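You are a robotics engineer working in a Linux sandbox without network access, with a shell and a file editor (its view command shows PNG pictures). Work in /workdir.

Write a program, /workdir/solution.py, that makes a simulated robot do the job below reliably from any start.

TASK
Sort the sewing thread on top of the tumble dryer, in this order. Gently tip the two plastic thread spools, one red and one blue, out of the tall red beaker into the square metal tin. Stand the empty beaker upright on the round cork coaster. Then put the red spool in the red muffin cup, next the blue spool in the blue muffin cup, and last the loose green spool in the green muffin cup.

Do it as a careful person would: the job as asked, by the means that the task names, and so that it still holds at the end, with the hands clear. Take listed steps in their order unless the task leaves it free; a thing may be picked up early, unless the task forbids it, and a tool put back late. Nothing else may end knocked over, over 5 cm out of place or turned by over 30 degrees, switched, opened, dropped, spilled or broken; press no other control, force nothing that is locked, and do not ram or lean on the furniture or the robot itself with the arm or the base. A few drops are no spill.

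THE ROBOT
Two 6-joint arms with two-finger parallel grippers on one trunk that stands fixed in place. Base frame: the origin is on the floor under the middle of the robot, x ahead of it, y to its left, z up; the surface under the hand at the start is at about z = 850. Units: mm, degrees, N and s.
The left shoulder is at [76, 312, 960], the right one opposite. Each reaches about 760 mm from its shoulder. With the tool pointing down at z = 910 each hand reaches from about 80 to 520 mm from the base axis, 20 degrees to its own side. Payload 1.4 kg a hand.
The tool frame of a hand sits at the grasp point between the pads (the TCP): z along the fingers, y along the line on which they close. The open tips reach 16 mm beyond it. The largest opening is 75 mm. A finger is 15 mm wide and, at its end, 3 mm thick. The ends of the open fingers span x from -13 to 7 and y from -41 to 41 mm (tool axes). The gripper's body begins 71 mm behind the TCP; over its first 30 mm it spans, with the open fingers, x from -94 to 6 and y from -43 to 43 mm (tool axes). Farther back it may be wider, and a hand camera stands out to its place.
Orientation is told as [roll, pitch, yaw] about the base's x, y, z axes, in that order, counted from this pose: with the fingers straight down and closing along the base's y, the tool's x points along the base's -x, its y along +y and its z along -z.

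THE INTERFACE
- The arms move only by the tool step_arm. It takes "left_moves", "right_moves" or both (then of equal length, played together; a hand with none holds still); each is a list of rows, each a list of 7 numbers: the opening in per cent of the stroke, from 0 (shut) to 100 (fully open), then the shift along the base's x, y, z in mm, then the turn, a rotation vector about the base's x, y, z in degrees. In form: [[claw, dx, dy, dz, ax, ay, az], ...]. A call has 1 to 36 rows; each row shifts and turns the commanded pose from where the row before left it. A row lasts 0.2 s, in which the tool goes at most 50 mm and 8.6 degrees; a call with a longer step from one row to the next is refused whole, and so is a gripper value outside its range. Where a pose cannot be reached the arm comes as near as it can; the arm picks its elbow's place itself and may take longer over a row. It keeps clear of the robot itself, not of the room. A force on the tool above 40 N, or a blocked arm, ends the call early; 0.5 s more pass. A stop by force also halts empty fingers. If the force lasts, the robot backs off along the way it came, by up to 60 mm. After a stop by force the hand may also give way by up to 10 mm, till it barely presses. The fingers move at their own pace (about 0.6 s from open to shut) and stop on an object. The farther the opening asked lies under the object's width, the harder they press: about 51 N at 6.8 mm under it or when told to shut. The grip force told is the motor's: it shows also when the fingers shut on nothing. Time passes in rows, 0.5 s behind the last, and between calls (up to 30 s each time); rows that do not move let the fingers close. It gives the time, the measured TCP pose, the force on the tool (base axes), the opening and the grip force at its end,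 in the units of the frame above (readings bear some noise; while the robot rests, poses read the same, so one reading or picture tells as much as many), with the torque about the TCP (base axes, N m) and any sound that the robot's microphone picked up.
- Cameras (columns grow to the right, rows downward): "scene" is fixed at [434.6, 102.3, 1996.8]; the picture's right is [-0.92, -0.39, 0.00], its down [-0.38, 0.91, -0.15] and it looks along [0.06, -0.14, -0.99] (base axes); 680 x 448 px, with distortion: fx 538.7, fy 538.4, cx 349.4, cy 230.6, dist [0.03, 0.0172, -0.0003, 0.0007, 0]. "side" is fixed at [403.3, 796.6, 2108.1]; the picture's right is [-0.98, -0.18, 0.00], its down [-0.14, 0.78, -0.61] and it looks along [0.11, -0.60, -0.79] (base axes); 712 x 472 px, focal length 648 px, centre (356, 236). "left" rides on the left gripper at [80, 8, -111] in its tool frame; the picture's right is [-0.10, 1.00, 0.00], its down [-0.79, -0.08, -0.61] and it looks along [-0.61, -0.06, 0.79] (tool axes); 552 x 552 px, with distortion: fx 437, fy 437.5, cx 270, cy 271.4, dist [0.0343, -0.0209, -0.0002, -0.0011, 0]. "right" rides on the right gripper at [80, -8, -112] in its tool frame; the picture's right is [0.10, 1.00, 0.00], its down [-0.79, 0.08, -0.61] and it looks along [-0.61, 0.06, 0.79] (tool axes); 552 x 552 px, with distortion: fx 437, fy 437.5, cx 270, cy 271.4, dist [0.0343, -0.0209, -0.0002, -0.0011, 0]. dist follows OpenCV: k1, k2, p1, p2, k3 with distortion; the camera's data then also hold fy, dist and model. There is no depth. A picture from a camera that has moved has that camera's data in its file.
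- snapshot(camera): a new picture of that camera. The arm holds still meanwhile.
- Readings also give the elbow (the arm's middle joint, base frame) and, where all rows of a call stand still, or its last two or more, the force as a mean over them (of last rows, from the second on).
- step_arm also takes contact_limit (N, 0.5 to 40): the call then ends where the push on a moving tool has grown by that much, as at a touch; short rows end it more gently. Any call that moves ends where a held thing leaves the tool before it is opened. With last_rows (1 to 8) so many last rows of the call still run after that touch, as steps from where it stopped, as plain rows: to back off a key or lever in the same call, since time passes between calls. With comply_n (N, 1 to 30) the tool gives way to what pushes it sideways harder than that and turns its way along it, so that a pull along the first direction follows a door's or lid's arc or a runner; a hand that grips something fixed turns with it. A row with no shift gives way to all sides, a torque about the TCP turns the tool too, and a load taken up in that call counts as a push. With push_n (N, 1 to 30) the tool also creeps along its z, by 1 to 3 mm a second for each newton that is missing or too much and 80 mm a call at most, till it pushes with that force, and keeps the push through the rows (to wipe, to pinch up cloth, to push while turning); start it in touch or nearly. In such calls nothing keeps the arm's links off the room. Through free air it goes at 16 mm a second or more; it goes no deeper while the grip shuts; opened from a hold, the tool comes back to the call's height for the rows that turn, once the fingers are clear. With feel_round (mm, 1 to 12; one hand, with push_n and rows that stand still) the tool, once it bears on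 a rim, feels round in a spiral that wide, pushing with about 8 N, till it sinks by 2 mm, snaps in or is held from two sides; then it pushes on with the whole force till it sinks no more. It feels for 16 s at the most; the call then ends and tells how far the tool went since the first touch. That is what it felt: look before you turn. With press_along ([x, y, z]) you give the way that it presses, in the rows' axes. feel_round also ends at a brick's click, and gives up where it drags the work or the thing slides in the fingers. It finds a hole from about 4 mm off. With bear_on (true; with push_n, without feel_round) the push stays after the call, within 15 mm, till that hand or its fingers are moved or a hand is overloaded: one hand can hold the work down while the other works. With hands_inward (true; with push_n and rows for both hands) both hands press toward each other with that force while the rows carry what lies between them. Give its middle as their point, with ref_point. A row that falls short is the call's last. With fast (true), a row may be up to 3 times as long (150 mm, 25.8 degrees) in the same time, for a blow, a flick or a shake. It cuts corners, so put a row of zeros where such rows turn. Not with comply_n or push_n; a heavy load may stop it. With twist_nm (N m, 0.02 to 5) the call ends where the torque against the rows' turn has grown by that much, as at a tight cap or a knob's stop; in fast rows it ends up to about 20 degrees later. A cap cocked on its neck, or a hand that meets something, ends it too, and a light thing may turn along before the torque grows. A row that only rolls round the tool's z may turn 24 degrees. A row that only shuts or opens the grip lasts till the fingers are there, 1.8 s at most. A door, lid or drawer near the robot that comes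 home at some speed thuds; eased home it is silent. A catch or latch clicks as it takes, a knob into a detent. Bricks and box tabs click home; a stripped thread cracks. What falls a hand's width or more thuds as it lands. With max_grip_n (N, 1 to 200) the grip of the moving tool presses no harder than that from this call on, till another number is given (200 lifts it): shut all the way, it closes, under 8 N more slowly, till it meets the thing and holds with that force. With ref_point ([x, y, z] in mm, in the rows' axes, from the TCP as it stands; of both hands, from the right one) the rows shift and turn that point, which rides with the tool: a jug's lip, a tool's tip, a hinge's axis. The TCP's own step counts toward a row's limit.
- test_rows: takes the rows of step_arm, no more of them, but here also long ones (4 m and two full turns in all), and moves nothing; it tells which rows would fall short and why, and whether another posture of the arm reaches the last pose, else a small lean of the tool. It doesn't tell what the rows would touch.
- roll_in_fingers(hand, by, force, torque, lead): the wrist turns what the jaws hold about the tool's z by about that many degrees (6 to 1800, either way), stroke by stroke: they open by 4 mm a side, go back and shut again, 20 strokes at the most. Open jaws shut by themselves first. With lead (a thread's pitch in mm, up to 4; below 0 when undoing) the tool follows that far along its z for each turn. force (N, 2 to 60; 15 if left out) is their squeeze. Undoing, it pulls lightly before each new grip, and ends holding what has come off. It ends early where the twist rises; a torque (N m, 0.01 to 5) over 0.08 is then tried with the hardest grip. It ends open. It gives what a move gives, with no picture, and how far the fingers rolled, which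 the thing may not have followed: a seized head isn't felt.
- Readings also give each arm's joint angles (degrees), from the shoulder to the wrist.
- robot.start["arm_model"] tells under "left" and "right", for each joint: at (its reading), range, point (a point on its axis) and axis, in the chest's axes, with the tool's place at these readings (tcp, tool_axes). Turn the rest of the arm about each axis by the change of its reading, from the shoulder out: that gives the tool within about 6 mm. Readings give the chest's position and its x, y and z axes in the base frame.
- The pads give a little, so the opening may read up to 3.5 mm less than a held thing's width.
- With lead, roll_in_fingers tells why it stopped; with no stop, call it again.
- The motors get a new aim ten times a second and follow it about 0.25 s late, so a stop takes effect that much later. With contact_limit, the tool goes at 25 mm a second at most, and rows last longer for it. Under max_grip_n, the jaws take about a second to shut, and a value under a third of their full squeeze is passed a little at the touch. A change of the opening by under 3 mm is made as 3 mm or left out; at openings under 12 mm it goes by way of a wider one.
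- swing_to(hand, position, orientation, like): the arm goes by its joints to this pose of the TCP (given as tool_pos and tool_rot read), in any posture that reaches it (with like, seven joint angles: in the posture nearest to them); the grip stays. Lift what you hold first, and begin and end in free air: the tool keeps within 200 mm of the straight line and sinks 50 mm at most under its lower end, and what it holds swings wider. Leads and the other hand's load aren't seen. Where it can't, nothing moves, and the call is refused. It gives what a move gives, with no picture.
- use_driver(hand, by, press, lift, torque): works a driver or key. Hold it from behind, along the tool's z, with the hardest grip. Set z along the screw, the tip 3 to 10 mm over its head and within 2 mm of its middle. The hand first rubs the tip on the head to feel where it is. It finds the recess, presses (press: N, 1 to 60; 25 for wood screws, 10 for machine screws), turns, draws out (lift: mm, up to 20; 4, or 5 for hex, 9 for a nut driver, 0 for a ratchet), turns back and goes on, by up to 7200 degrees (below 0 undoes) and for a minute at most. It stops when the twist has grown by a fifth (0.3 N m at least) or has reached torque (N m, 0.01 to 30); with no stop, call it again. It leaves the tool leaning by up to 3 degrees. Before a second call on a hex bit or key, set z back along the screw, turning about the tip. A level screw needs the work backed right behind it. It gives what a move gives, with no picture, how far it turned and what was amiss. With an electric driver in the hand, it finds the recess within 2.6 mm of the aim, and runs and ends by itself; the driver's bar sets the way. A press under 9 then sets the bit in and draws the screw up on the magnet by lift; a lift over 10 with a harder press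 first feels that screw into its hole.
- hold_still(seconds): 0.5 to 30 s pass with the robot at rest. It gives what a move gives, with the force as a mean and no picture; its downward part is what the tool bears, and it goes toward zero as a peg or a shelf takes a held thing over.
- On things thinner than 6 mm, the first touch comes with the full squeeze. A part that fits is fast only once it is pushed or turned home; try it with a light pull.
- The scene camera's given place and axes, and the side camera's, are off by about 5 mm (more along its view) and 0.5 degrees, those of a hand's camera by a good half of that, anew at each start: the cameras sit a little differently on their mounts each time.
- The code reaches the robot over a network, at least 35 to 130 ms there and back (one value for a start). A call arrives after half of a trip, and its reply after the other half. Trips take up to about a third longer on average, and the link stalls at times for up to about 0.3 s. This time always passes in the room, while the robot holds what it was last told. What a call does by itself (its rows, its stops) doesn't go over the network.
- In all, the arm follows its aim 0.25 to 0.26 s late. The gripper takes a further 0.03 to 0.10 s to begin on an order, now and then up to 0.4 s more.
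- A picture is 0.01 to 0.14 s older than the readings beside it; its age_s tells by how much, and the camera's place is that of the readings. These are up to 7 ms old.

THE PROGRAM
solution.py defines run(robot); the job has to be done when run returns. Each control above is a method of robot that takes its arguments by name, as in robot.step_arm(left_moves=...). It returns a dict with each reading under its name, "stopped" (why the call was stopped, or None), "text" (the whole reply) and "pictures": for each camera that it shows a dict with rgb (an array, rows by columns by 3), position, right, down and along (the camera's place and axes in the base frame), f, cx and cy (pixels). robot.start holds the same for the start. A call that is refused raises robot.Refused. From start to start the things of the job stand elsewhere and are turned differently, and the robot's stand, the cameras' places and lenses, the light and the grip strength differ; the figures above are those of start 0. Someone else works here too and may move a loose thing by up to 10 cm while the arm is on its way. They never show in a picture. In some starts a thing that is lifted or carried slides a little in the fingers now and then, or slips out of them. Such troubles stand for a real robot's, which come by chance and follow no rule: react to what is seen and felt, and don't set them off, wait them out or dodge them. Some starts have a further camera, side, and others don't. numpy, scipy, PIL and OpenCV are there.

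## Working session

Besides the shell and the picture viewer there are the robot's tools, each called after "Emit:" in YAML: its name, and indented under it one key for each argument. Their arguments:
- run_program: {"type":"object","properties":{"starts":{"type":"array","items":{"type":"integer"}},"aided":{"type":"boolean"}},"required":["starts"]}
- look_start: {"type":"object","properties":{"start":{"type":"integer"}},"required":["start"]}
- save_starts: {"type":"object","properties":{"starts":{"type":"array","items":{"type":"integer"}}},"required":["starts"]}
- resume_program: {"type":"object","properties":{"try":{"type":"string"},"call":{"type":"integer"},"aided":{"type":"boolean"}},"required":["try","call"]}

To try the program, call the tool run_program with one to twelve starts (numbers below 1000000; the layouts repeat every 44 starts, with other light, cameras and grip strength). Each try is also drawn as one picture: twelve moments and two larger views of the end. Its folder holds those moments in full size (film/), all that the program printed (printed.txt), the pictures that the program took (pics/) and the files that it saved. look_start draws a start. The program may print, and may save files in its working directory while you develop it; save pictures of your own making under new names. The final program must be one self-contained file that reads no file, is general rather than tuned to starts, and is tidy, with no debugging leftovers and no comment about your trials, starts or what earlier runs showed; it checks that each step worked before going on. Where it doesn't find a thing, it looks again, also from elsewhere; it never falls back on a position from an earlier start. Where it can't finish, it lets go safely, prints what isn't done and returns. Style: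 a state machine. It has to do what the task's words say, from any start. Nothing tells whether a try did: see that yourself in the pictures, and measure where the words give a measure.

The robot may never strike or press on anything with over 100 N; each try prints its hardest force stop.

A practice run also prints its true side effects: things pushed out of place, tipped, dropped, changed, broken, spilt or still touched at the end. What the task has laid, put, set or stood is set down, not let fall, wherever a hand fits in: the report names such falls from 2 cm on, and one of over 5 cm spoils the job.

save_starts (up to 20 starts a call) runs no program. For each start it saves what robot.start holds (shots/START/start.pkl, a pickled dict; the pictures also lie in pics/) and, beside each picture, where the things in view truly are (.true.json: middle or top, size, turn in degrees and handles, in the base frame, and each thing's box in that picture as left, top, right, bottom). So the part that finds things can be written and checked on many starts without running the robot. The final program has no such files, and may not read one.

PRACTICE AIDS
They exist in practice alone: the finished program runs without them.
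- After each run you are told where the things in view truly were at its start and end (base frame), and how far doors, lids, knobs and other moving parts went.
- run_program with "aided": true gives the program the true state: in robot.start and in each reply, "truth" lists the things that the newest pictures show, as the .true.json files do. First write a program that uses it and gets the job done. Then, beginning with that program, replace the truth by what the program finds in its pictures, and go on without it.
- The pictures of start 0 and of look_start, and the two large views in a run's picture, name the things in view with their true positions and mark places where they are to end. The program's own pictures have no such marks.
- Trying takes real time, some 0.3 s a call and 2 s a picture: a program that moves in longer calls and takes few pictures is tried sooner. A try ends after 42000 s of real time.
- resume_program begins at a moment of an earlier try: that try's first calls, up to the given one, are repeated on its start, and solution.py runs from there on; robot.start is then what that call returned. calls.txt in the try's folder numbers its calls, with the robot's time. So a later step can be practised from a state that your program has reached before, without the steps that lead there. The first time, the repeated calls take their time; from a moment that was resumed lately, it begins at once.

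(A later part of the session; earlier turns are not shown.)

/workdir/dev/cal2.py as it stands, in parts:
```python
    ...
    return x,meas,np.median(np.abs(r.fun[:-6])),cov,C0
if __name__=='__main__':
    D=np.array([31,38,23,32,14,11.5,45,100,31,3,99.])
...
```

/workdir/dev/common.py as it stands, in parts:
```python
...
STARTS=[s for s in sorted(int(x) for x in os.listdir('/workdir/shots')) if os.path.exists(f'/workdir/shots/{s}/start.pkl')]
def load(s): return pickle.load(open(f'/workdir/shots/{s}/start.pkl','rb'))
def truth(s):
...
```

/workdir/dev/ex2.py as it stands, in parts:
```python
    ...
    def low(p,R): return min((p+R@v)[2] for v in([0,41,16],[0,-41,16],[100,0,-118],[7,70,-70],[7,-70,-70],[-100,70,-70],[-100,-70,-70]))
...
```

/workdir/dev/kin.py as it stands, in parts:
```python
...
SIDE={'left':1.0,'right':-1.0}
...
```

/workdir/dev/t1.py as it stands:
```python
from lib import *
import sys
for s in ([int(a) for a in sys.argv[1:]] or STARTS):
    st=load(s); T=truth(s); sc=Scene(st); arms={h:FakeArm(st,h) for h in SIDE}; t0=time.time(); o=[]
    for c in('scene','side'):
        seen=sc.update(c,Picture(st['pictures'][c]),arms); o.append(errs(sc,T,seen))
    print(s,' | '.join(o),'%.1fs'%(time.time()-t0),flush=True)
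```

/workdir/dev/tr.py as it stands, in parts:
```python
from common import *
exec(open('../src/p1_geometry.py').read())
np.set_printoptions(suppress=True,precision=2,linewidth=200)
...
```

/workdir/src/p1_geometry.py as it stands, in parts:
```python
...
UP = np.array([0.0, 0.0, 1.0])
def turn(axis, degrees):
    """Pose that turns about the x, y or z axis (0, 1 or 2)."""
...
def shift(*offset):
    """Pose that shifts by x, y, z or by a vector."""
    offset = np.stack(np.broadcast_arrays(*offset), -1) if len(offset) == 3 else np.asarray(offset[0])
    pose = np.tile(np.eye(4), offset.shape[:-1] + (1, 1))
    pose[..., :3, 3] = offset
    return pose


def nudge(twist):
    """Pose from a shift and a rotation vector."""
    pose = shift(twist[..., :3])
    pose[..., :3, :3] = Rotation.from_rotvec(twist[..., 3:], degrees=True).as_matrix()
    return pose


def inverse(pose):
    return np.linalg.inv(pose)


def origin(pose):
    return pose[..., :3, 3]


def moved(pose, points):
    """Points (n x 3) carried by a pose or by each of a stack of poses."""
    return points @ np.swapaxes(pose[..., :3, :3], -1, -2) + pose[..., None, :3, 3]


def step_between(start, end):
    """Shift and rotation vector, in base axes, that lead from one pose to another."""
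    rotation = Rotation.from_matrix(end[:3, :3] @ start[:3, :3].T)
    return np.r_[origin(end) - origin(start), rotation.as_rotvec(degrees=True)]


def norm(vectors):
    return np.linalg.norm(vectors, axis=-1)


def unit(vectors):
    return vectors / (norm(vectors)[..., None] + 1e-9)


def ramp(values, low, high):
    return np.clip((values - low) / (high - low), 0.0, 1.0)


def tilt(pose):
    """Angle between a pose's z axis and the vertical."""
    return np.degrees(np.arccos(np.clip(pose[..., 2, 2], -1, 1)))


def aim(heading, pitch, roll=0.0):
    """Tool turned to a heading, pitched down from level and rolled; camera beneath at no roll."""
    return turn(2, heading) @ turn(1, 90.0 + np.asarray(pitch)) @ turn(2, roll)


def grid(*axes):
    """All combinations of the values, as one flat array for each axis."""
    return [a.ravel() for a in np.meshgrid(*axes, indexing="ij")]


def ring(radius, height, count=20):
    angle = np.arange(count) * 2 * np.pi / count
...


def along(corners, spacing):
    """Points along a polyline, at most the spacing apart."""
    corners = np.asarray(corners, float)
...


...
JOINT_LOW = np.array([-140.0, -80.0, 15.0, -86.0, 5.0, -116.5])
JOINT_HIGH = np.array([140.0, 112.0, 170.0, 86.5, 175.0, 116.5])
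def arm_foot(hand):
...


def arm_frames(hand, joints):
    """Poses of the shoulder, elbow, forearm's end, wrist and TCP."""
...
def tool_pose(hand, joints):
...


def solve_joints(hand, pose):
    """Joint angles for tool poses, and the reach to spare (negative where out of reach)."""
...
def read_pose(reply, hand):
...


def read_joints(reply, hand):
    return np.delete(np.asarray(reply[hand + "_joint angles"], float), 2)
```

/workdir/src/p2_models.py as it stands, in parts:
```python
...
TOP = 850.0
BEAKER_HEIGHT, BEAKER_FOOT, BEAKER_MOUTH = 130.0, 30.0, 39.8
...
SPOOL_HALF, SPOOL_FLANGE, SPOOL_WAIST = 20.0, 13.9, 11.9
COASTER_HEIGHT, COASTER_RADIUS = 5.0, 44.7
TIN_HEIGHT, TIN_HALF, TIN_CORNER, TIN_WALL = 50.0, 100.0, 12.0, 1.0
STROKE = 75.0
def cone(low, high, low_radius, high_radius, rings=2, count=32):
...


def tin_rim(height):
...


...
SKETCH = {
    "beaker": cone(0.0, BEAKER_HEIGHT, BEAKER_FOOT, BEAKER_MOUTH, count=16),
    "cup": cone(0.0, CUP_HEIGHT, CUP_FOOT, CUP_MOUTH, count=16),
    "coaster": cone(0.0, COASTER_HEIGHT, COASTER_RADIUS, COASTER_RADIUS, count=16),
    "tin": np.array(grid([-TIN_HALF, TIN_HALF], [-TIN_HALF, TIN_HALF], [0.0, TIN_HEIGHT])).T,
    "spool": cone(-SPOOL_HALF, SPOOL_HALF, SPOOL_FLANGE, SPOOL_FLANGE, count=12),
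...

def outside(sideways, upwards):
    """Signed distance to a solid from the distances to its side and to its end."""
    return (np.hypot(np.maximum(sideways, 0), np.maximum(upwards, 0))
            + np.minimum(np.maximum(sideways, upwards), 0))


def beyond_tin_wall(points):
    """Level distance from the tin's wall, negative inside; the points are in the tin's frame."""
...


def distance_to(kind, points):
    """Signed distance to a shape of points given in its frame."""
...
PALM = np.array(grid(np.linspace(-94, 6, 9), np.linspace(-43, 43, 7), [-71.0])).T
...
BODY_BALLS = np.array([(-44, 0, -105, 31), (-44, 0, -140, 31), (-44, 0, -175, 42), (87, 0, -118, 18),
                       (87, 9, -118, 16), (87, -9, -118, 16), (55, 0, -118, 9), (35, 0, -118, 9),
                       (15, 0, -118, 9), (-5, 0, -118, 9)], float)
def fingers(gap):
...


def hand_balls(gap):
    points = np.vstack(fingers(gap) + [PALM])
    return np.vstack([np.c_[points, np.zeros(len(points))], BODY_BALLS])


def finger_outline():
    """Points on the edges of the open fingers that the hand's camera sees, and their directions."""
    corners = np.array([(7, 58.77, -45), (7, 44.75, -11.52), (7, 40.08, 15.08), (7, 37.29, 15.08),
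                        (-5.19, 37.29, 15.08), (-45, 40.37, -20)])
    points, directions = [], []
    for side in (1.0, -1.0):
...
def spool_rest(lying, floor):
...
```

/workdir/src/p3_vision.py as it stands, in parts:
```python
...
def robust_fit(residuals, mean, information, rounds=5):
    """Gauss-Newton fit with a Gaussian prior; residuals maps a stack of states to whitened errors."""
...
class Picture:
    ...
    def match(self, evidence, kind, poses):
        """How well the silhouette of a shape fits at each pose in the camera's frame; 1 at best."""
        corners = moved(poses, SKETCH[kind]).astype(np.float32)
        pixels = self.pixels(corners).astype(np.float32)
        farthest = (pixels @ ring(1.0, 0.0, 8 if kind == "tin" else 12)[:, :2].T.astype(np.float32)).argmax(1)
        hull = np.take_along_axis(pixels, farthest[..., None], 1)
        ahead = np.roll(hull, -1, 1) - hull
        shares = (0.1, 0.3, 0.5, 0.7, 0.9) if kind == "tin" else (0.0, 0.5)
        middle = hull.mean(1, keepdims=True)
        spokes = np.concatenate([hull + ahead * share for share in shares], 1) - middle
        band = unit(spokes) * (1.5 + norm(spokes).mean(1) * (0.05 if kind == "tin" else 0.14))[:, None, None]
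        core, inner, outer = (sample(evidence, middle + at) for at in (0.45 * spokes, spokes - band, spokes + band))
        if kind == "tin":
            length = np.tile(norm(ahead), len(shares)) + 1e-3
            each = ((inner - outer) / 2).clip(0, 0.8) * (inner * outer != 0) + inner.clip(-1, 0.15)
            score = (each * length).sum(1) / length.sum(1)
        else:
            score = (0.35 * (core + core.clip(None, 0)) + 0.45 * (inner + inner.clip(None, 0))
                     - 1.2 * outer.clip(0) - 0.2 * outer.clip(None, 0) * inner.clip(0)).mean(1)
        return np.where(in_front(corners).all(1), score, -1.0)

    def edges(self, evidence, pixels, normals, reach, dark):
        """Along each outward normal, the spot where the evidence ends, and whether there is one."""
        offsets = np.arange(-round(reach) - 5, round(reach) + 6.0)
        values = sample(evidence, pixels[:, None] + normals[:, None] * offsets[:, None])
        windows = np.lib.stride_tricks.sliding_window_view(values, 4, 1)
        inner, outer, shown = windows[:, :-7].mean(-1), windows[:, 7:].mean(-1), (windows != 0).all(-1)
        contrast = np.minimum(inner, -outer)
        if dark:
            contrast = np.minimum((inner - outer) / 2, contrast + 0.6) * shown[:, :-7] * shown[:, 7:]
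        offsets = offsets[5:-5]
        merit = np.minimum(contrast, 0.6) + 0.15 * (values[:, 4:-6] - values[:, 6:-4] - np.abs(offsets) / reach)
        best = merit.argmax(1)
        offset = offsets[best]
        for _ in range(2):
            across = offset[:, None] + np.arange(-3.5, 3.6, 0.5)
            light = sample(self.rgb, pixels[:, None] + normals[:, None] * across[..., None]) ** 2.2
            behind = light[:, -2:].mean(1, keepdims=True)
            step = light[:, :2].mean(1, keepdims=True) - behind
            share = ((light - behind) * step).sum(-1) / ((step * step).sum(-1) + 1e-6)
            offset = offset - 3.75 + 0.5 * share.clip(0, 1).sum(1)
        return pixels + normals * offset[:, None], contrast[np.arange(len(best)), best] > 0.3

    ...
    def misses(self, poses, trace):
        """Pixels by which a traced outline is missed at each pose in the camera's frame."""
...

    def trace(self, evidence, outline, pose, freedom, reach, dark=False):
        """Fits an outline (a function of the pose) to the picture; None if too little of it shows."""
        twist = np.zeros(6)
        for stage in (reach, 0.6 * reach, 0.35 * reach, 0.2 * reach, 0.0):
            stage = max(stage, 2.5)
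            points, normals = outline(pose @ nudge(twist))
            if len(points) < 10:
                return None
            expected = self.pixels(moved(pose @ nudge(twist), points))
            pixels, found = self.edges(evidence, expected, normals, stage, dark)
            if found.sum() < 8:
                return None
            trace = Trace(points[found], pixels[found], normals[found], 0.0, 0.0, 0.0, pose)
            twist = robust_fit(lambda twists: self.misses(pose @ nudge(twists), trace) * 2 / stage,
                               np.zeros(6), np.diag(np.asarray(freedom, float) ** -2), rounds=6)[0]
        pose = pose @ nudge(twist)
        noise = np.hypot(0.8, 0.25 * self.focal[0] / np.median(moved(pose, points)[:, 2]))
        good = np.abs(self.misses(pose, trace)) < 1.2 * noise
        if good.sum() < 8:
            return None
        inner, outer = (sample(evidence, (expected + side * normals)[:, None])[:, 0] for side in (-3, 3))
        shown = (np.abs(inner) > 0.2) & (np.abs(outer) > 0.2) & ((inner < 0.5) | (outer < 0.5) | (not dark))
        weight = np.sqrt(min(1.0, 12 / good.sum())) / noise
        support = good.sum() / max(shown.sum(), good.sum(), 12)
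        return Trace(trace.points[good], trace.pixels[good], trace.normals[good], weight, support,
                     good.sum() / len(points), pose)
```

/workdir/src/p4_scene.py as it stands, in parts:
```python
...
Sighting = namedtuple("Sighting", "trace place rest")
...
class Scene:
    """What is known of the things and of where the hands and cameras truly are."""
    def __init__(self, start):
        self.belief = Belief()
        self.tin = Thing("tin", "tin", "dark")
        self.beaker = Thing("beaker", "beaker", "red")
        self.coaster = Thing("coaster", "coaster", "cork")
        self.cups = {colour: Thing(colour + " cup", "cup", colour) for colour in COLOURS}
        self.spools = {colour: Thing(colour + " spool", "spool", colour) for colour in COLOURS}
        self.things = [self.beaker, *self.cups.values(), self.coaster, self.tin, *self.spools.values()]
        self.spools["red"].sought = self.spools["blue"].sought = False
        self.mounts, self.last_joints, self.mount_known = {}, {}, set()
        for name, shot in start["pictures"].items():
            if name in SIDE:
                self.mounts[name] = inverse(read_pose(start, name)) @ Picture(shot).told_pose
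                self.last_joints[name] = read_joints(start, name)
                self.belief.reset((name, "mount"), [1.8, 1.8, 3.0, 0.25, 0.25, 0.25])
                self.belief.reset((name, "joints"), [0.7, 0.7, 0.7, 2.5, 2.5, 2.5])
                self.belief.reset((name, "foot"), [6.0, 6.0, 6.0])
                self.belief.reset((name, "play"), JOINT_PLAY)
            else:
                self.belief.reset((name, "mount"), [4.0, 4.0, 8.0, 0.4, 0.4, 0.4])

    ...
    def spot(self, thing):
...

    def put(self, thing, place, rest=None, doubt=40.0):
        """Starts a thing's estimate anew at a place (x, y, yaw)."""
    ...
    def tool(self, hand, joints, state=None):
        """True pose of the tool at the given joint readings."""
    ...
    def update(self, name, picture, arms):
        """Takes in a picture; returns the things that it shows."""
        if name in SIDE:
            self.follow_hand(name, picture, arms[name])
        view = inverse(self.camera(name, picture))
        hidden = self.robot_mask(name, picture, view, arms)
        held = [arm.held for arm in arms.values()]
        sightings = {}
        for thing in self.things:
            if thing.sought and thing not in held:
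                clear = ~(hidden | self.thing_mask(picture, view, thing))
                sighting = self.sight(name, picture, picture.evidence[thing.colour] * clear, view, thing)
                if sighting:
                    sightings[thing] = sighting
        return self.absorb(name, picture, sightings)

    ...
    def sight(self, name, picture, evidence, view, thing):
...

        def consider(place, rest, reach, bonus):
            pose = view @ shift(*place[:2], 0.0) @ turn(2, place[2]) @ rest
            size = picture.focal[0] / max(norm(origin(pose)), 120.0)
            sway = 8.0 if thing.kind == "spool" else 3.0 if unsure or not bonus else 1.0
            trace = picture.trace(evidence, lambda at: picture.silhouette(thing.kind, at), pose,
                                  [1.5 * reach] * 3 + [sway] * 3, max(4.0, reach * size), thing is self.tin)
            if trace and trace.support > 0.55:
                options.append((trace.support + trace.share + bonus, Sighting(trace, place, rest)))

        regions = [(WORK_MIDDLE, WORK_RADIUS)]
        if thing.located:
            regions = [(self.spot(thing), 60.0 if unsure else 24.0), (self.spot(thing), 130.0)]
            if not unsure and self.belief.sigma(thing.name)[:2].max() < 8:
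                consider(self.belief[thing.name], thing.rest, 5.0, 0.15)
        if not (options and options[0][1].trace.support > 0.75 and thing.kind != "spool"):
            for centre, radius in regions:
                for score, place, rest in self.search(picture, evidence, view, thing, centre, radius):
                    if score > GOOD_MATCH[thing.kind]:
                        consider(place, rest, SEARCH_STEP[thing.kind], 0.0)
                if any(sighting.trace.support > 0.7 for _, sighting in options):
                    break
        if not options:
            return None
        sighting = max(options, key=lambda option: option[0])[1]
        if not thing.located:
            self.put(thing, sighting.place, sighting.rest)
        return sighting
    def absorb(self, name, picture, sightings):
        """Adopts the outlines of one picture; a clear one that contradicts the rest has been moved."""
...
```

View /workdir/dev/z.png

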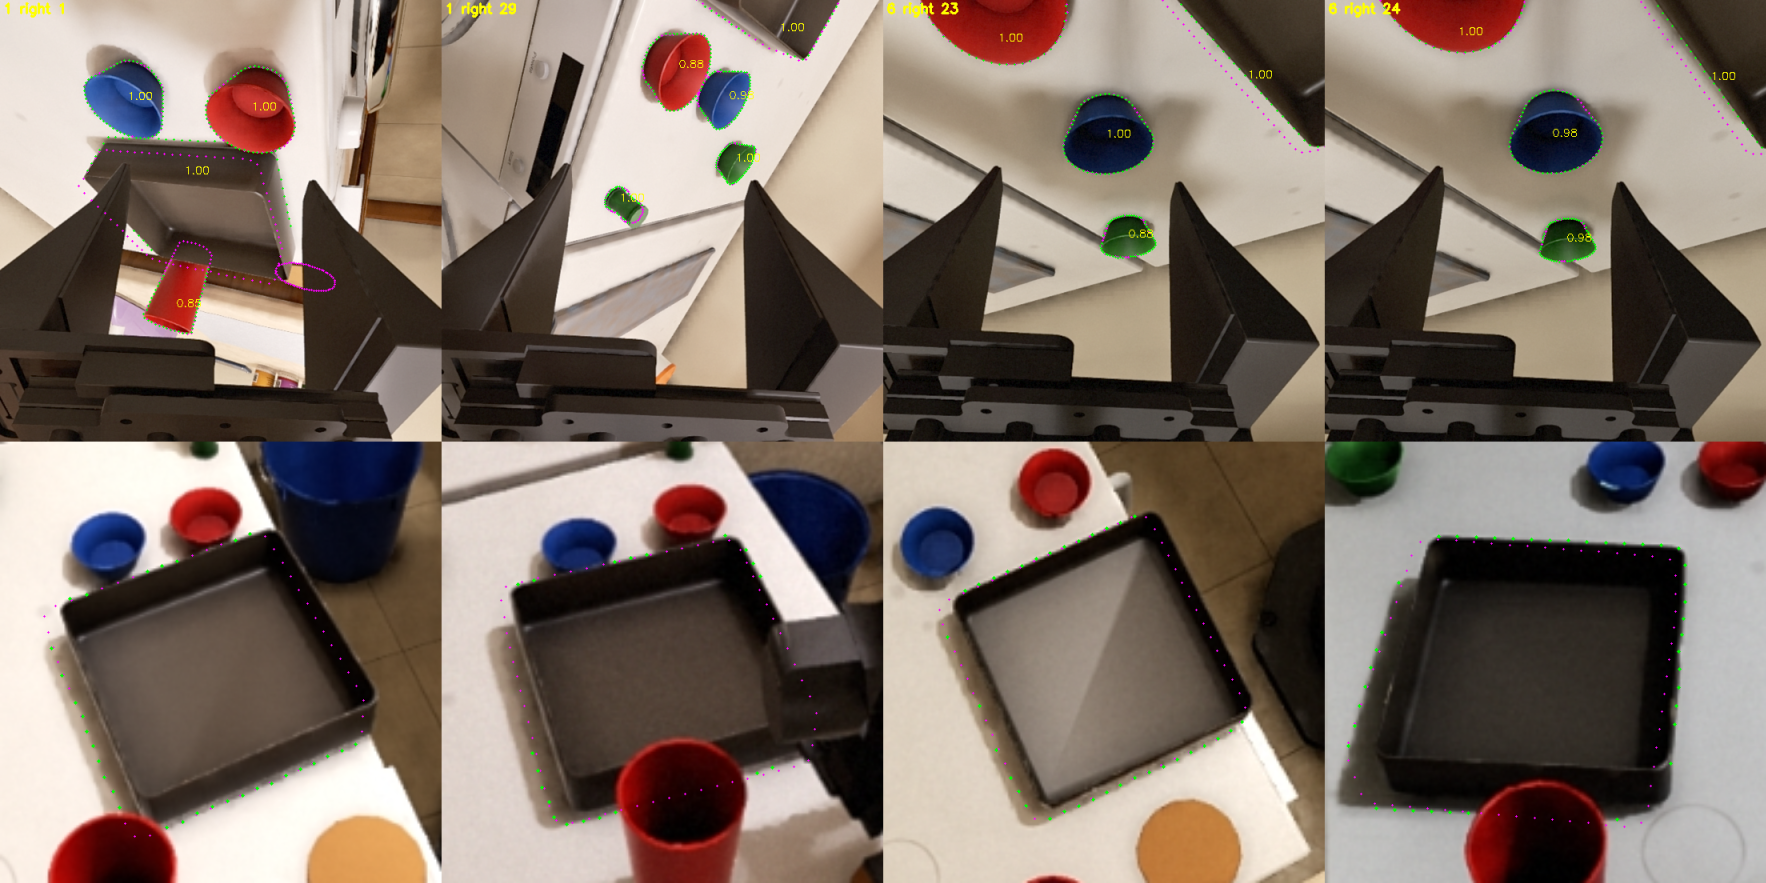

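```bash
cd /workdir/src; python3 - <<'EOF'
s=open('p3_vision.py').read()
s=s.replace("(inner * outer != 0) + inner.clip(-1, 0.15)","(inner * outer != 0) * ramp(inner, -0.2, 1.0) + inner.clip(-1, 0.15)")
s=s.replace("contrast = np.minimum((inner - outer) / 2, contrast + 0.6) * shown[:, :-7] * shown[:, 7:]",
 "contrast = (inner - outer) / 2 * ramp(inner, -0.4, 0.8) * (outer < 0.7) * shown[:, :-7] * shown[:, 7:]")
s=s.replace('''            twist = robust_fit(lambda twists: self.misses(pose @ nudge(twists), trace) * 2 / stage,
                               np.zeros(6), np.diag(np.asarray(freedom, float) ** -2), rounds=6)[0]''','''            information = np.diag(np.asarray(freedom, float) ** -2) * max(1.0, found.sum() / 15)
            twist = robust_fit(lambda twists: self.misses(pose @ nudge(twists), trace) * 3 / stage,
                               np.zeros(6), information, rounds=6)[0]''')
open('p3_vision.py','w').write(s)
s=open('p4_scene.py').read()
s=s.replace('''            if trace and trace.support > 0.55:
                options.append((trace.support + trace.share + bonus, Sighting(trace, place, rest)))''','''            if trace and trace.support > 0.55:
                trust = (1.0 if name in SIDE else 0.4) * (0.4 if thing is self.tin else 1.0)
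                merit = trace.support + trace.share + as_before * (0.15 if size > 1.6 else 0.6)
                options.append((merit, Sighting(trace._replace(weight=trust * trace.weight), place, rest)))''')
s=s.replace("def consider(place, rest, reach, bonus):","def consider(place, rest, reach, as_before):").replace("unsure or not bonus","unsure or not as_before")
s=s.replace("thing.rest, 5.0, 0.15)","thing.rest, 5.0, True)").replace("SEARCH_STEP[thing.kind], 0.0)","SEARCH_STEP[thing.kind], False)")
open('p4_scene.py','w').write(s)
EOF
cd ../dev; python3 t2.py | grep -v " le .*L"; python3 t1.py | awk -F'|' '{print $1 "|" $2}' | grep -E "tin:|FALSE"
```

```text
1 sc None 1 red_cup:NONE 1 1 1 1/-0 1  0.5s
1 si None 0 0 0 1 0 1/-1 green_spool:BAD8L  0.1s
1 ri 1 1 1 0 1- 0- 2/0 green_spool:BAD8L-  jump 5.2 2.1 0.3s
1 ri 2 1- 1 0 1- 0- 2/0 green_spool:BAD8L-  jump 1.1 0.4 0.1s
1 ri 6 1- 0 0 1 0- 3/0 0  jump 1.5 0.2 0.1s
1 ri 12 1- 1- 0 1 1- 2/0 0-  jump 2.0 0.3 0.0s
1 ri 18 1 0 0 1 1- 2/0 1  jump 0.8 0.2 0.1s
1 ri 24 1- 0 0 1 1- 2/1 1  jump 1.3 0.3 0.1s
1 ri 30 1- 0 0 1 1- 2/0- 0  jump 0.5 0.1 0.1s
1 le 6 1 0- 0 1- 1 2/0 1-  jump 0.9 0.4 0.0s
1 le 12 2 0 0 1 1 1/0 0  jump 0.4 0.2 0.1s
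{'left': array([ 0.5, -0.5,  0.2, -0.3,  1.1,  2.2]), 'right': array([-0.3,  0. ,  0.2,  1.8, -1.1, -0.6])} {'right', 'left'}
20 sc None beaker:NONE 2 0 1 3 2/-0 green_spool:NONE  0.5s
20 si None beaker:NONE 2- 1- 2- 2 1/-0- 4  0.2s
20 ri 1 beaker:BAD63 1 1 1 2- 0/-0- 1  jump 13.4 4.9 0.1s
20 ri 2 beaker:BAD62- 1- 1 2 2- 5/1 0  jump 1.5 0.4 0.1s
20 ri 3 beaker:BAD62- 1 1 1 2- 4/1 0-  jump 2.5 0.3 0.1s
20 ri 4 beaker:BAD62- 0 0 0 2- 5/0 0  jump 0.9 0.2 0.1s
20 ri 5 beaker:BAD62- 1 0 0- 2- 5/0 0  jump 1.6 0.5 0.1s
20 ri 6 3 0 1 1- 2- 5/0 1-  jump 1.3 0.1 0.1s
20 ri 12 6- 0 1- 1 2- 5/1 1-  jump 1.5 0.3 0.1s
20 ri 18 5- 1 1- 1 2- 5/0 0-  jump 1.7 0.3 0.0s
20 ri 24 5- 1- 1 1 2- 5/0 0  jump 0.7 0.2 0.1s
20 ri 30 5 0 1 2 2- 4/1 1  jump 0.7 0.1 0.1s
20 le 6 6 0- 0- 0- 6- 6/0- 0-  jump 1.2 0.2 0.1s
20 le 12 4 1- 0 1 4 4/0 1-  jump 0.8 0.1 0.1s
{'left': array([ 0.2, -0.4, -0.2, -0.6,  2. , -3.2]), 'right': array([-0.2, -0. ,  0.5,  1.9, -1.1,  4.1])} {'right', 'left'}
6 sc None 3 2 2 green_cup:NONE 3 3/-2 3  0.5s
6 si None 1 0 1 2 2 2/-1 1  0.1s
6 ri 6 1- 1 0 2 2- 5/-2 1-  jump 2.3 0.2 0.0s
6 ri 12 1 1 1 2 2 4/-1 2  jump 0.2 0.1 0.1s
6 ri 18 1- 1 0 2 2- 4/-1 1-  jump 2.7 0.3 0.0s
6 ri 24 0- 1 1 3 1- 2/-1 2-  jump 0.7 0.1 0.0s
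6 ri 30 1- 1 1 2 1- 4/-1 2-  jump 0.6 0.1 0.0s
6 le 6 2 0- 1- 2- 3- 3/-1 1-  jump 1.2 0.4 0.0s
6 le 12 2 0- 1- 2- 2- 3/-1- 1-  jump 1.1 0.2 0.1s
{'left': array([ 0.1, -0.1, -0. ,  0.5, -0.2,  1.1]), 'right': array([-0.2,  0.1, -0.1,  2.7,  0.5,  1.1])} {'right', 'left'}
```

```bash
cd /workdir/src; python3 - <<'EOF'
s=open('p1_geometry.py').read()
s=s.replace('''def read_joints(reply, hand):
    return np.delete(np.asarray(reply[hand + "_joint angles"], float), 2)''','''def read_joints(reply, hand):
    """The six joint angles, refined within their rounding by the finer reading of the tool."""
    rounded = np.delete(np.asarray(reply[hand + "_joint angles"], float), 2)
    return np.clip(solve_joints(hand, read_pose(reply, hand))[0], rounded - 0.06, rounded + 0.06)


def bearing(hand, spot):
    """Heading from an arm's foot to a spot."""
    return np.degrees(np.arctan2(spot[1] - arm_foot(hand)[1], spot[0] - arm_foot(hand)[0]))''')
open('p1_geometry.py','w').write(s)
s=open('p2_models.py').read()
s=s.replace('''    points = np.vstack(fingers(gap) + [PALM])
    return np.vstack([np.c_[points, np.zeros(len(points))], BODY_BALLS])
''','''    points = np.vstack(fingers(gap) + [PALM])
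    return np.vstack([np.c_[points, np.zeros(len(points))], BODY_BALLS])


def held_balls(kind, hold, radius=0.0):
    """Balls on the skin of a held thing; a negative radius lets it touch others."""
    points = moved(hold, SKIN[kind])
    return np.c_[points, np.full(len(points), radius)]
''')
s=s.replace('''

def outside(''','''SKIN = {
    "beaker": cone(0.0, BEAKER_HEIGHT, BEAKER_FOOT, BEAKER_MOUTH, rings=12, count=16),
    "spool": cone(-SPOOL_HALF, SPOOL_HALF, SPOOL_FLANGE, SPOOL_FLANGE, rings=5, count=12),
    "tin": np.vstack([tin_rim(3.0), tin_rim(28.0), tin_rim(TIN_HEIGHT)]),
}


def outside(''',1)
open('p2_models.py','w').write(s)
s=open('p4_scene.py').read()
s=s.replace("self.mounts, self.last_joints, self.mount_known = {}, {}, set()","self.mounts, self.last_joints, self.mount_known = {}, {}, set()\n        self.counter_edge = -np.inf")
s=s.replace('''        return self.absorb(name, picture, sightings)''','''        seen = self.absorb(name, picture, sightings)
        for thing in {self.beaker, self.coaster}.intersection(seen):
            self.counter_edge = max(self.counter_edge, self.spot(thing)[1] + COASTER_RADIUS)
        return seen''')
open('p4_scene.py','w').write(s)
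EOF
cat > p5_arm.py <<'EOF'


# ----------------------------------------------------------------------------------------------
# Moving an arm with soft joints
# ----------------------------------------------------------------------------------------------

# A pace is the greatest step of a row, in mm and in degrees.
BRISK, STEADY, GENTLE = (36.0, 7.0), (20.0, 5.0), (7.0, 2.5)
USUAL_TRAIL = np.array([0.22, 0.58, 0.48, 0.38, 0.33, 0.32])


class Setback(Exception):
    """A step did not go as planned, and the state machine has to take stock."""


def dense(knots, spacing=0.6):
    """Joint angles along a path that is straight in the joints between the knots."""
    return along(knots, spacing)


class Arm:
    """Drives one arm along joint paths, leading each joint by as much as it trails its command."""

    def __init__(self, robot, scene, hand):
        self.robot, self.scene, self.hand = robot, scene, hand
        self.command = read_pose(robot.start, hand)
        self.lead = np.zeros(6)
        self.trail = {1: USUAL_TRAIL.copy(), -1: -USUAL_TRAIL}
        self.held, self.hold = None, None
        self.note(robot.start)
        self.claw = min(100.0, 100.0 * self.gap / STROKE)

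    def note(self, reply):
        self.joints = read_joints(reply, self.hand)
        self.gap = float(reply[self.hand + "_finger_gap"])

    @property
    def pose(self):
        return self.scene.tool(self.hand, self.joints)

    def balls(self, gap=None, touch=0.0):
        """The hand and what it holds, which may sink into other things by touch."""
        balls = hand_balls(self.gap if gap is None else gap)
        return np.vstack([balls, held_balls(self.held.kind, self.hold, -touch)]) if self.held else balls

    def send(self, poses, **options):
        """Commands the poses, one to a row; raises Setback if the robot stops short."""
        for first in range(0, len(poses), 36):
            batch = [self.command, *poses[first:first + 36]]
            rows = [[self.claw, *step_between(a, b).tolist()] for a, b in zip(batch, batch[1:])]
            reply = self.robot.step_arm(**{self.hand + "_moves": rows}, **options)
            self.note(reply)
            self.command = batch[-1]
            trouble = reply.get("stopped") or next((key for key in reply if "out of reach" in key), None)
            if trouble:
                self.command, self.lead = read_pose(reply, self.hand), np.zeros(6)
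                raise Setback(f"the {self.hand} arm stopped: {trouble}")

    def follow(self, knots, pace=BRISK, free=True, **options):
        """Eases along a path of joint angles; in free air it learns how far the joints trail."""
        start = self.joints
        path = dense([start, *knots])
        poses = tool_pose(self.hand, path)
        turns = Rotation.from_matrix(poses[1:, :3, :3] @ np.swapaxes(poses[:-1, :3, :3], 1, 2)).magnitude()
        effort = np.maximum(norm(np.diff(origin(poses), axis=0)) / pace[0], np.degrees(turns) / pace[1])
        done = np.r_[0.0, np.cumsum(effort + 1e-9)]
        speed = np.minimum(np.arange(1, int(done[-1]) + 4), 3.0)
        speed = np.minimum(speed, speed[::-1])
        speed = np.insert(speed, len(speed) // 2, [speed.max()] * int(speed.sum() < speed.max() * done[-1]))
        stops = np.cumsum(speed) / speed.sum() * done[-1]
        aims = np.stack([np.interp(stops, done, angles) for angles in path.T], -1)
        anchor, way, commands = start.copy(), np.zeros(6), []
        for i, joints in enumerate(aims):
            ahead = aims[min(i + 1, len(aims) - 1)] - anchor
            going = np.abs(ahead) > 0.05
            way, anchor = np.where(going, np.sign(ahead), way), np.where(going, joints, anchor)
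            lead = np.select([way > 0, way < 0], [self.trail[1], self.trail[-1]], self.lead)
            commands.append(joints + lead)
        self.send(self.bridged(tool_pose(self.hand, np.array(commands))), **options)
        self.lead = commands[-1] - self.joints
        if free:
            surprise = np.clip(self.lead - lead, -1.0, 1.0)
            for direction, trail in self.trail.items():
                trail += surprise * np.select([way == direction, way == -direction], [1.0, 0.4], 0.0)
                np.clip(trail, -2.5, 2.5, out=trail)

    def bridged(self, poses):
        """The poses, with more between any two that lie too far apart for one row."""
        result = [self.command]
        for pose in poses:
            start = result[-1]
            step = step_between(start, pose)
            count = int(max(norm(step[:3]) / 48.0, norm(step[3:]) / 8.3)) + 1
            for share in np.arange(1, count + 1) / count:
                between = nudge(step * share)
                between[:3, :3], between[:3, 3] = between[:3, :3] @ start[:3, :3], origin(between) + origin(start)
                result.append(between)
        return result[1:]

    def settle(self, joints, within=1.0):
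        """Corrects the arm until its tool is within some mm of where the joint angles put it."""
        for _ in range(4):
            miss = step_between(tool_pose(self.hand, self.joints), tool_pose(self.hand, joints))
            if norm(miss[:3]) < within and norm(miss[3:]) < within:
                break
            self.follow([joints], GENTLE)

    def open(self, gap=STROKE):
        self.claw = min(100.0, 100.0 * gap / STROKE)
        self.send([self.command] * 3)

    def close(self, force):
        self.claw = 0.0
        self.send([self.command] * 7, max_grip_n=force)
EOF
cat > p6_planner.py <<'EOF'


# ----------------------------------------------------------------------------------------------
# Planning: clear paths, viewpoints, grips, the pour and places to set things down
# ----------------------------------------------------------------------------------------------

AMPLE = 30.0
COUNTER_HEIGHT = 70.0
RAISE = np.array([0.0, -1.0, 0.0, 1.0, 0.0, 0.0])
Move = namedtuple("Move", "index pose joints entry room merit")


class Planner:
    """Chooses among many candidate poses by reach, clearance and merit."""

    def __init__(self, scene):
        self.scene = scene

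    def room_at(self, points, radii, skip=()):
        """Distance of balls from the top, the counter beside it and the things, up to AMPLE."""
        height = points[..., 2] - TOP
        counter = outside(self.scene.counter_edge - points[..., 1], height - COUNTER_HEIGHT)
        room = np.minimum(np.minimum(4 * (height - radii), counter - radii), AMPLE)
        radii = np.broadcast_to(radii, room.shape)
        for thing in self.scene.things:
            if thing.located and thing not in skip:
                pose = self.scene.pose(thing)
                corners = moved(pose, SKETCH[thing.kind])
                gaps = np.maximum(corners.min(0) - points, points - corners.max(0))
                near = np.maximum(np.maximum(gaps[..., 0], gaps[..., 1]), gaps[..., 2]) < room + radii
                distance = distance_to(thing.kind, moved(inverse(pose), points[near])) - radii[near]
                room[near] = np.minimum(room[near], distance)
        return room

    def room(self, arm, joints, balls, skip=()):
        """Least clearance of the hand, its load and the forearm at each set of joint angles."""
        hand = moved(self.scene.tool(arm.hand, joints), balls[:, :3])
        _, elbow, forearm, wrist, _ = map(origin, arm_frames(arm.hand, joints))
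        links = np.stack([(elbow + forearm) / 2, (elbow + 3 * forearm) / 4, forearm, wrist], -2)
        radii = np.r_[balls[:, 3], np.full(4, 48.0)]
        return self.room_at(np.concatenate([hand, links], -2), radii, [*skip, arm.held]).min(-1)

    def route(self, arm, goal, gap=None, start=None):
        """The shortest clear path to a goal among those that rise first and sink last, or None."""
        start = arm.joints if start is None else start
        balls = arm.balls(gap)
        wanted = np.minimum(self.room(arm, np.array([start, goal]), balls) - 1.5, 20.0)

        def raised(joints, degrees):
            return np.clip(joints + degrees * RAISE, np.minimum(JOINT_LOW, joints), np.maximum(JOINT_HIGH, joints))

        def clear(a, b, room_a, room_b):
            path = dense([a, b], 1.2)
            need = np.minimum(room_a + 0.8 * norm(path - a), room_b + 0.8 * norm(path - b))
            return (self.room(arm, path, balls) >= np.minimum(need, 18.0)).all()

        lifts = (0, 4, 8, 13, 20, 30, 42)
        ups = [lift for lift in lifts if clear(start, raised(start, lift), wanted[0], wanted[0])]
        downs = [lift for lift in lifts if clear(goal, raised(goal, lift), wanted[1], wanted[1])]
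        for up, down in sorted(((up, down) for up in ups for down in downs), key=lambda pair: sum(pair)):
            a, b = raised(start, up), raised(goal, down)
            if clear(a, b, 20.0 if up else wanted[0], 20.0 if down else wanted[1]):
                return [a, b, goal]
        return None

    def moves(self, arm, poses, merit, balls, need, entries=None, skip=(), enough=10.0):
        """Yields the poses that can be had, best first, each with a clear way in from one of the entries."""
        joints, reachable = self.scene.joints(arm.hand, poses)
        cramped = ramp(np.minimum(joints - JOINT_LOW, JOINT_HIGH - joints), 6.0, 0.0).sum(-1)
        merit = merit - 1.5 * cramped - 0.015 * norm(joints - arm.joints)
        order = np.flatnonzero(reachable)
        order = order[np.argsort(-merit[order])][:4000]
        if not len(order):
            return
        room = self.room(arm, joints[order], balls, skip)
        merit = merit[order] + np.minimum(room, enough)
        for rank in [rank for rank in np.argsort(-merit) if room[rank] >= need][:150]:
            index = order[rank]
            for offset in entries(poses[index]) if entries else [np.zeros(3)]:
                entry, possible = self.scene.joints(arm.hand, shift(offset) @ poses[index])
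                way = dense([entry, joints[index]], 0.5)
                if possible and self.room(arm, way, balls, skip).min() >= min(room[rank] - 0.5, need + 2):
                    yield Move(index, poses[index], joints[index], entry, room[rank], merit[rank])
                    break

    def viewpoints(self, arm, target, distance, avoid=()):
        """Places from which the hand's camera has a target in the free upper half of its picture."""
        heading, pitch, roll, away = grid(np.arange(-45, 46, 15), np.arange(40, 91, 8), [-35, 0, 35],
                                          distance * np.array([0.85, 1.0, 1.2, 1.5, 1.9]))
        eye = self.scene.eye(arm.hand)
        turned = aim(bearing(arm.hand, target) + heading, pitch, roll)
        sight = moved(turned, eye[:3, :3].T[2:] - 0.22 * eye[:3, :3].T[1:2])[:, 0]
        cameras = target - unit(sight) * away[:, None]
        poses = shift(cameras - origin(turned @ eye)) @ turned
        rays = target + unit(-sight)[:, None] * np.arange(30.0, 170.0, 5.0)[:, None]
        others = [thing for thing in self.scene.things if thing.located and norm(self.scene.spot(thing) - target[:2]) < 10
                  and thing is not self.scene.tin]
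        steep = np.degrees(np.arcsin(-unit(sight)[:, 2]))
        merit = (0.25 * np.minimum(steep, 55) - 12 * np.abs(np.log(away / distance)) - 0.02 * np.abs(roll)
                 + 0.6 * np.minimum(self.room_at(rays, 0.0, others).min(-1), 18))
        for earlier in avoid:
            merit -= 20 * ramp(norm(cameras - earlier), 130.0, 30.0)
        return self.moves(arm, poses, merit, arm.balls(), 25.0)

    def beaker_grips(self, arm):
        """Side grips on the beaker's lower half, as level as the camera beneath the hand allows."""
        foot = origin(self.scene.pose(self.scene.beaker))
        heading, pitch, height = grid(np.arange(-45, 46, 5), [22, 24, 26, 29], [52, 56, 60, 64])
        poses = shift(foot + height[:, None] * UP) @ aim(bearing(arm.hand, foot) + heading, pitch)
        palm = distance_to("beaker", moved(shift(-foot) @ poses, PALM)).min(-1)
        merit = 2 * np.minimum(palm, 5.0) - 0.4 * pitch - 0.25 * height - 0.05 * np.abs(heading)
        return self.moves(arm, poses, merit, hand_balls(STROKE), 4.0, skip=[self.scene.beaker], enough=16.0,
                          entries=lambda pose: [-62 * unit(pose[:3, 2] * [1, 1, k]) for k in (0.5, 1.0)])

    def beaker_stands(self, arm, foot):
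        """Poses that stand the held beaker upright with its foot at a point."""
        ahead = moved(inverse(arm.hold), np.array([[0.0, 0.0, 0.0], [0.0, 0.0, 1.0]]))
        facing = np.degrees(np.arctan2(*(ahead[1] - ahead[0])[1::-1]))
        heading = np.arange(-60.0, 61.0, 5.0)
        poses = shift(foot) @ turn(2, bearing(arm.hand, foot) + heading - facing) @ inverse(arm.hold)
        return self.moves(arm, poses, -0.05 * np.abs(heading), arm.balls(touch=12.0), 0.0, enough=16.0,
                          entries=lambda pose: [25 * UP, 25 * UP - 15 * pose[:3, 2]])

    def pours(self, arm, final_tilt, landing):
        """Yields joint paths that tip the held beaker over the tin, its lip as low as there is room for."""
        tin = self.scene.pose(self.scene.tin)
        heading, pitch, roll = grid(bearing(arm.hand, landing) + np.arange(-80, 81, 10), np.arange(0, 41, 5),
                                    np.arange(-170, 171, 2.5))
        chosen = np.abs(tilt(aim(heading, pitch, roll) @ arm.hold) - final_tilt - 1.1) < 1.1
        attitudes = np.c_[heading, pitch, roll][chosen]
        beaker = aim(*attitudes.T) @ arm.hold
        lips = BEAKER_HEIGHT * UP - BEAKER_MOUTH * unit(beaker[:, 2, :3] * [1, 1, 0])
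        flow = unit(beaker[:, :3, 2] * [1, 1, 0])
        which, across, down, height = grid(np.arange(len(attitudes)), [-40, -20, 0, 20, 40], [-40, -20, 0, 20, 40],
                                           [8, 14, 22, 32, 45])
        lands = np.c_[landing[0] + across, landing[1] + down, TOP + height]
        spots = lands - RUN_OUT * flow[which]

        def pouring(i, attitude, spot):
            turned = aim(*np.moveaxis(attitude, -1, 0))
            lip = np.einsum("...ij,...j->...i", (turned @ arm.hold)[..., :3, :3], lips[which[i]])
            return shift(spot - lip - origin(turned @ arm.hold)) @ turned

        inside = -np.maximum(*(beyond_tin_wall(moved(inverse(tin), at)) for at in (lands, spots)))
        merit = -0.5 * height - 0.15 * np.hypot(across, down) - 30 * ramp(inside, 60, 30)
        poses = pouring(np.arange(len(which)), attitudes[which], spots)
        balls = arm.balls()
        for move in self.moves(arm, poses, merit, balls, 6.0, enough=8.0):
            final = attitudes[which[move.index]]
            rolls = np.linspace(0.3, 1.0, 20) * final[2]
            rises = np.arange(0.0, 130.0, 4.0)
            steps = np.stack(np.broadcast_arrays(final[0], final[1], rolls[:, None]), -1)
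            joints, possible = self.scene.joints(arm.hand, pouring(move.index, steps, spots[move.index] + rises[:, None] * UP))
            possible &= self.room(arm, joints, balls) >= 6.0 + 12.0 * (1 - rolls / final[2])[:, None]
            lowest = np.maximum.accumulate(possible.argmax(1)[::-1])[::-1]
            if possible[np.arange(len(rolls)), lowest].all():
                yield joints[np.arange(len(rolls)), lowest]


RUN_OUT = 35.0
EOF
cd ../dev; cat > t4.py <<'EOF'
from lib import *
import sys
class R: pass
def world(s):
    r=R(); r.start=load(s); T=truth(s); sc=Scene(r.start)
    for t in sc.things:
        k=t.name.replace(' ','_')
        if k in T: sc.put(t,[*T[k][:2],T['tin_yaw'] if t is sc.tin else 0],spool_rest(False,TOP) if t.kind=='spool' else None,1.0)
    sc.counter_edge=max(T['beaker'][1],T['coaster'][1])+45
    arms={h:Arm(r,sc,h) for h in SIDE}
    for h,a in arms.items(): a.joints=solve_joints(h,shift(270,300*SIDE[h],1050)@aim(-25*SIDE[h],65))[0]
    return sc,arms,Planner(sc)
if __name__=='__main__':
  for s in STARTS:
    sc,arms,pl=world(s); a=arms['left']; t0=time.time(); o=f'{s} D={norm(sc.spot(sc.tin)-arm_foot("left")[:2]):.0f}'
    if s==0: print(a.joints)
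    m=next(pl.beaker_grips(a),None)
    if m is None: print(s,'nogrip'); continue
    o+=' grip z%.0f p%.0f room %.0f route %s'%(m.pose[2,3]-850,tilt(m.pose)-90,m.room,pl.route(a,m.entry) is not None)
    a.held=sc.beaker; a.hold=inverse(m.pose)@sc.pose(sc.beaker); a.gap=68; a.joints=m.joints
    for T in (120,132):
        p=next(pl.pours(a,T,sc.spot(sc.tin)),None)
        if p is None: o+=' | none'; continue
        B=sc.tool('left',p)@a.hold; lip=moved(B,ring(40,130,36)); low=lip[np.arange(len(p)),lip[...,2].argmin(1)]
        o+=' | q5 %.0f q6 %.0f lip %s off %.0f'%(p[-1,4],p[-1,5],np.interp([100,110,T],tilt(B),low[:,2]-850).round(),norm(low[-1,:2]+35*unit(B[-1,:2,2])-sc.spot(sc.tin)))
    m=next(pl.beaker_stands(a,np.r_[sc.spot(sc.coaster),855]),None); o+=' | stand '+('%.0f'%m.room if m else 'none')
    print(o,'%.1fs'%(time.time()-t0),flush=True)
EOF
python3 t4.py
```

```text
[ -4.  -22.9 107.   73.7  78.2 -26.7]
0 nogrip
1 D=545 grip z60 p26 room 16 route True | none | q5 159 q6 -98 lip [42. 21. 22.] off 21 | stand 8 14.0s
2 nogrip
3 D=562 grip z64 p24 room 6 route True | none | q5 22 q6 97 lip [53. 43. 22.] off 22 | stand 7 12.4s
4 nogrip
5 D=601 grip z60 p22 room 11 route True | none | q5 28 q6 115 lip [52. 42. 22.] off 22 | stand 7 13.9s
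6 nogrip
7 nogrip
8 D=559 grip z56 p26 room 6 route True | none | q5 13 q6 96 lip [56. 38. 32.] off 2 | stand 8 15.1s
9 nogrip
10 nogrip
11 nogrip
12 D=578 grip z64 p24 room 16 route True | none | q5 22 q6 98 lip [53. 43. 22.] off 21 | stand 8 10.7s
13 nogrip
14 nogrip
15 nogrip
16 D=489 grip z64 p26 room 16 route True | none | q5 160 q6 -90 lip [41. 23. 22.] off 21 | stand 8 16.1s
18 D=541 grip z56 p24 room 21 route True | none | q5 22 q6 114 lip [52. 42. 16.] off 26 | stand 9 16.0s
19 nogrip
20 nogrip
21 nogrip
22 nogrip
23 nogrip
24 D=571 grip z64 p26 room 16 route True | q5 35 q6 106 lip [33. 18.  8.] off 40 | q5 16 q6 89 lip [51. 40. 22.] off 26 | stand 5 11.7s
25 nogrip
26 nogrip
27 nogrip
28 nogrip
29 D=538 grip z56 p24 room 19 route True | none | q5 22 q6 115 lip [52. 42. 16.] off 25 | stand 7 17.9s
30 nogrip
31 nogrip
32 D=580 grip z56 p24 room 18 route True | none | q5 23 q6 114 lip [52. 40. 15.] off 29 | stand 11 14.6s
33 D=640 grip z56 p24 room 17 route True | none | q5 24 q6 116 lip [52. 41. 15.] off 31 | stand 9 10.1s
34 D=680 grip z56 p24 room 23 route True | q5 146 q6 -112 lip [49. 31. 32.] off 20 | q5 156 q6 -116 lip [51. 48. 45.] off 37 | stand 12 4.5s
35 nogrip
36 nogrip
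37 nogrip
38 nogrip
39 nogrip
40 D=610 grip z64 p24 room 16 route True | none | q5 17 q6 96 lip [52. 42. 22.] off 18 | stand 9 10.6s
41 nogrip
42 nogrip
43 nogrip
```

```bash
cd /workdir/dev; cat > t.py <<'EOF'
from t4 import *
sc,arms,pl=world(2); a=arms['left']; foot=origin(sc.pose(sc.beaker)); print(foot,sc.counter_edge)
for hd in (-20,0,20):
    P=shift(foot+60*UP)@aim(bearing('left',foot)+hd,24); q,ok=sc.joints('left',P); b=hand_balls(75); print(q,ok,pl.room(a,q[None],b,[sc.beaker]))
    for k in (.5,1):
        e,ok=sc.joints('left',shift(-62*unit(P[:3,2]*[1,1,k]))@P); print('  ',e,ok,pl.room(a,dense([e,q],2),b,[sc.beaker]))
EOF
python3 t.py
```

```text
[610. 214. 850.] 259.0
[  2.8  30.7 105.8 -20.1  66.3 -11.3] True [-48.1]
   [ -1.2  19.2 119.4 -21.4  62.7 -13.3] True [-46.  -46.9 -47.9 -49.1 -50.3 -51.6 -53.  -52.5 -54.  -51.3 -48.1]
   [ -0.9  18.4 117.4 -18.6  63.  -13.1] True [-34.3 -36.5 -38.9 -41.4 -44.1 -46.9 -49.9 -50.9 -51.4 -48.1]
[  8.9  28.9 109.5 -24.4  90.   -0. ] True [-7.2]
   [  8.9  16.1 124.7 -26.9  90.   -0. ] True [-11.4 -10.5  -9.6  -8.7  -7.9  -7.   -6.2  -5.3  -5.4  -5.4  -6.5  -7.2]
   [  8.9  15.3 122.6 -23.9  90.   -0. ] True [-10.8  -9.9  -8.9  -8.1  -7.2  -6.3  -5.4  -4.5  -4.1  -5.6  -7.2]
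[ 15.   30.7 105.8 -20.1 113.7  11.3] True [-1.8]
   [ 19.   19.2 119.4 -21.4 117.3  13.3] True [13.8 12.8 11.6 10.2  8.8  7.1  5.4  3.5  1.5 -0.2 -1.8]
   [ 18.7  18.4 117.4 -18.6 117.   13.1] True [14.1 13.1 12.  10.7  9.5  8.   5.9  3.2  0.7 -1.8]
```

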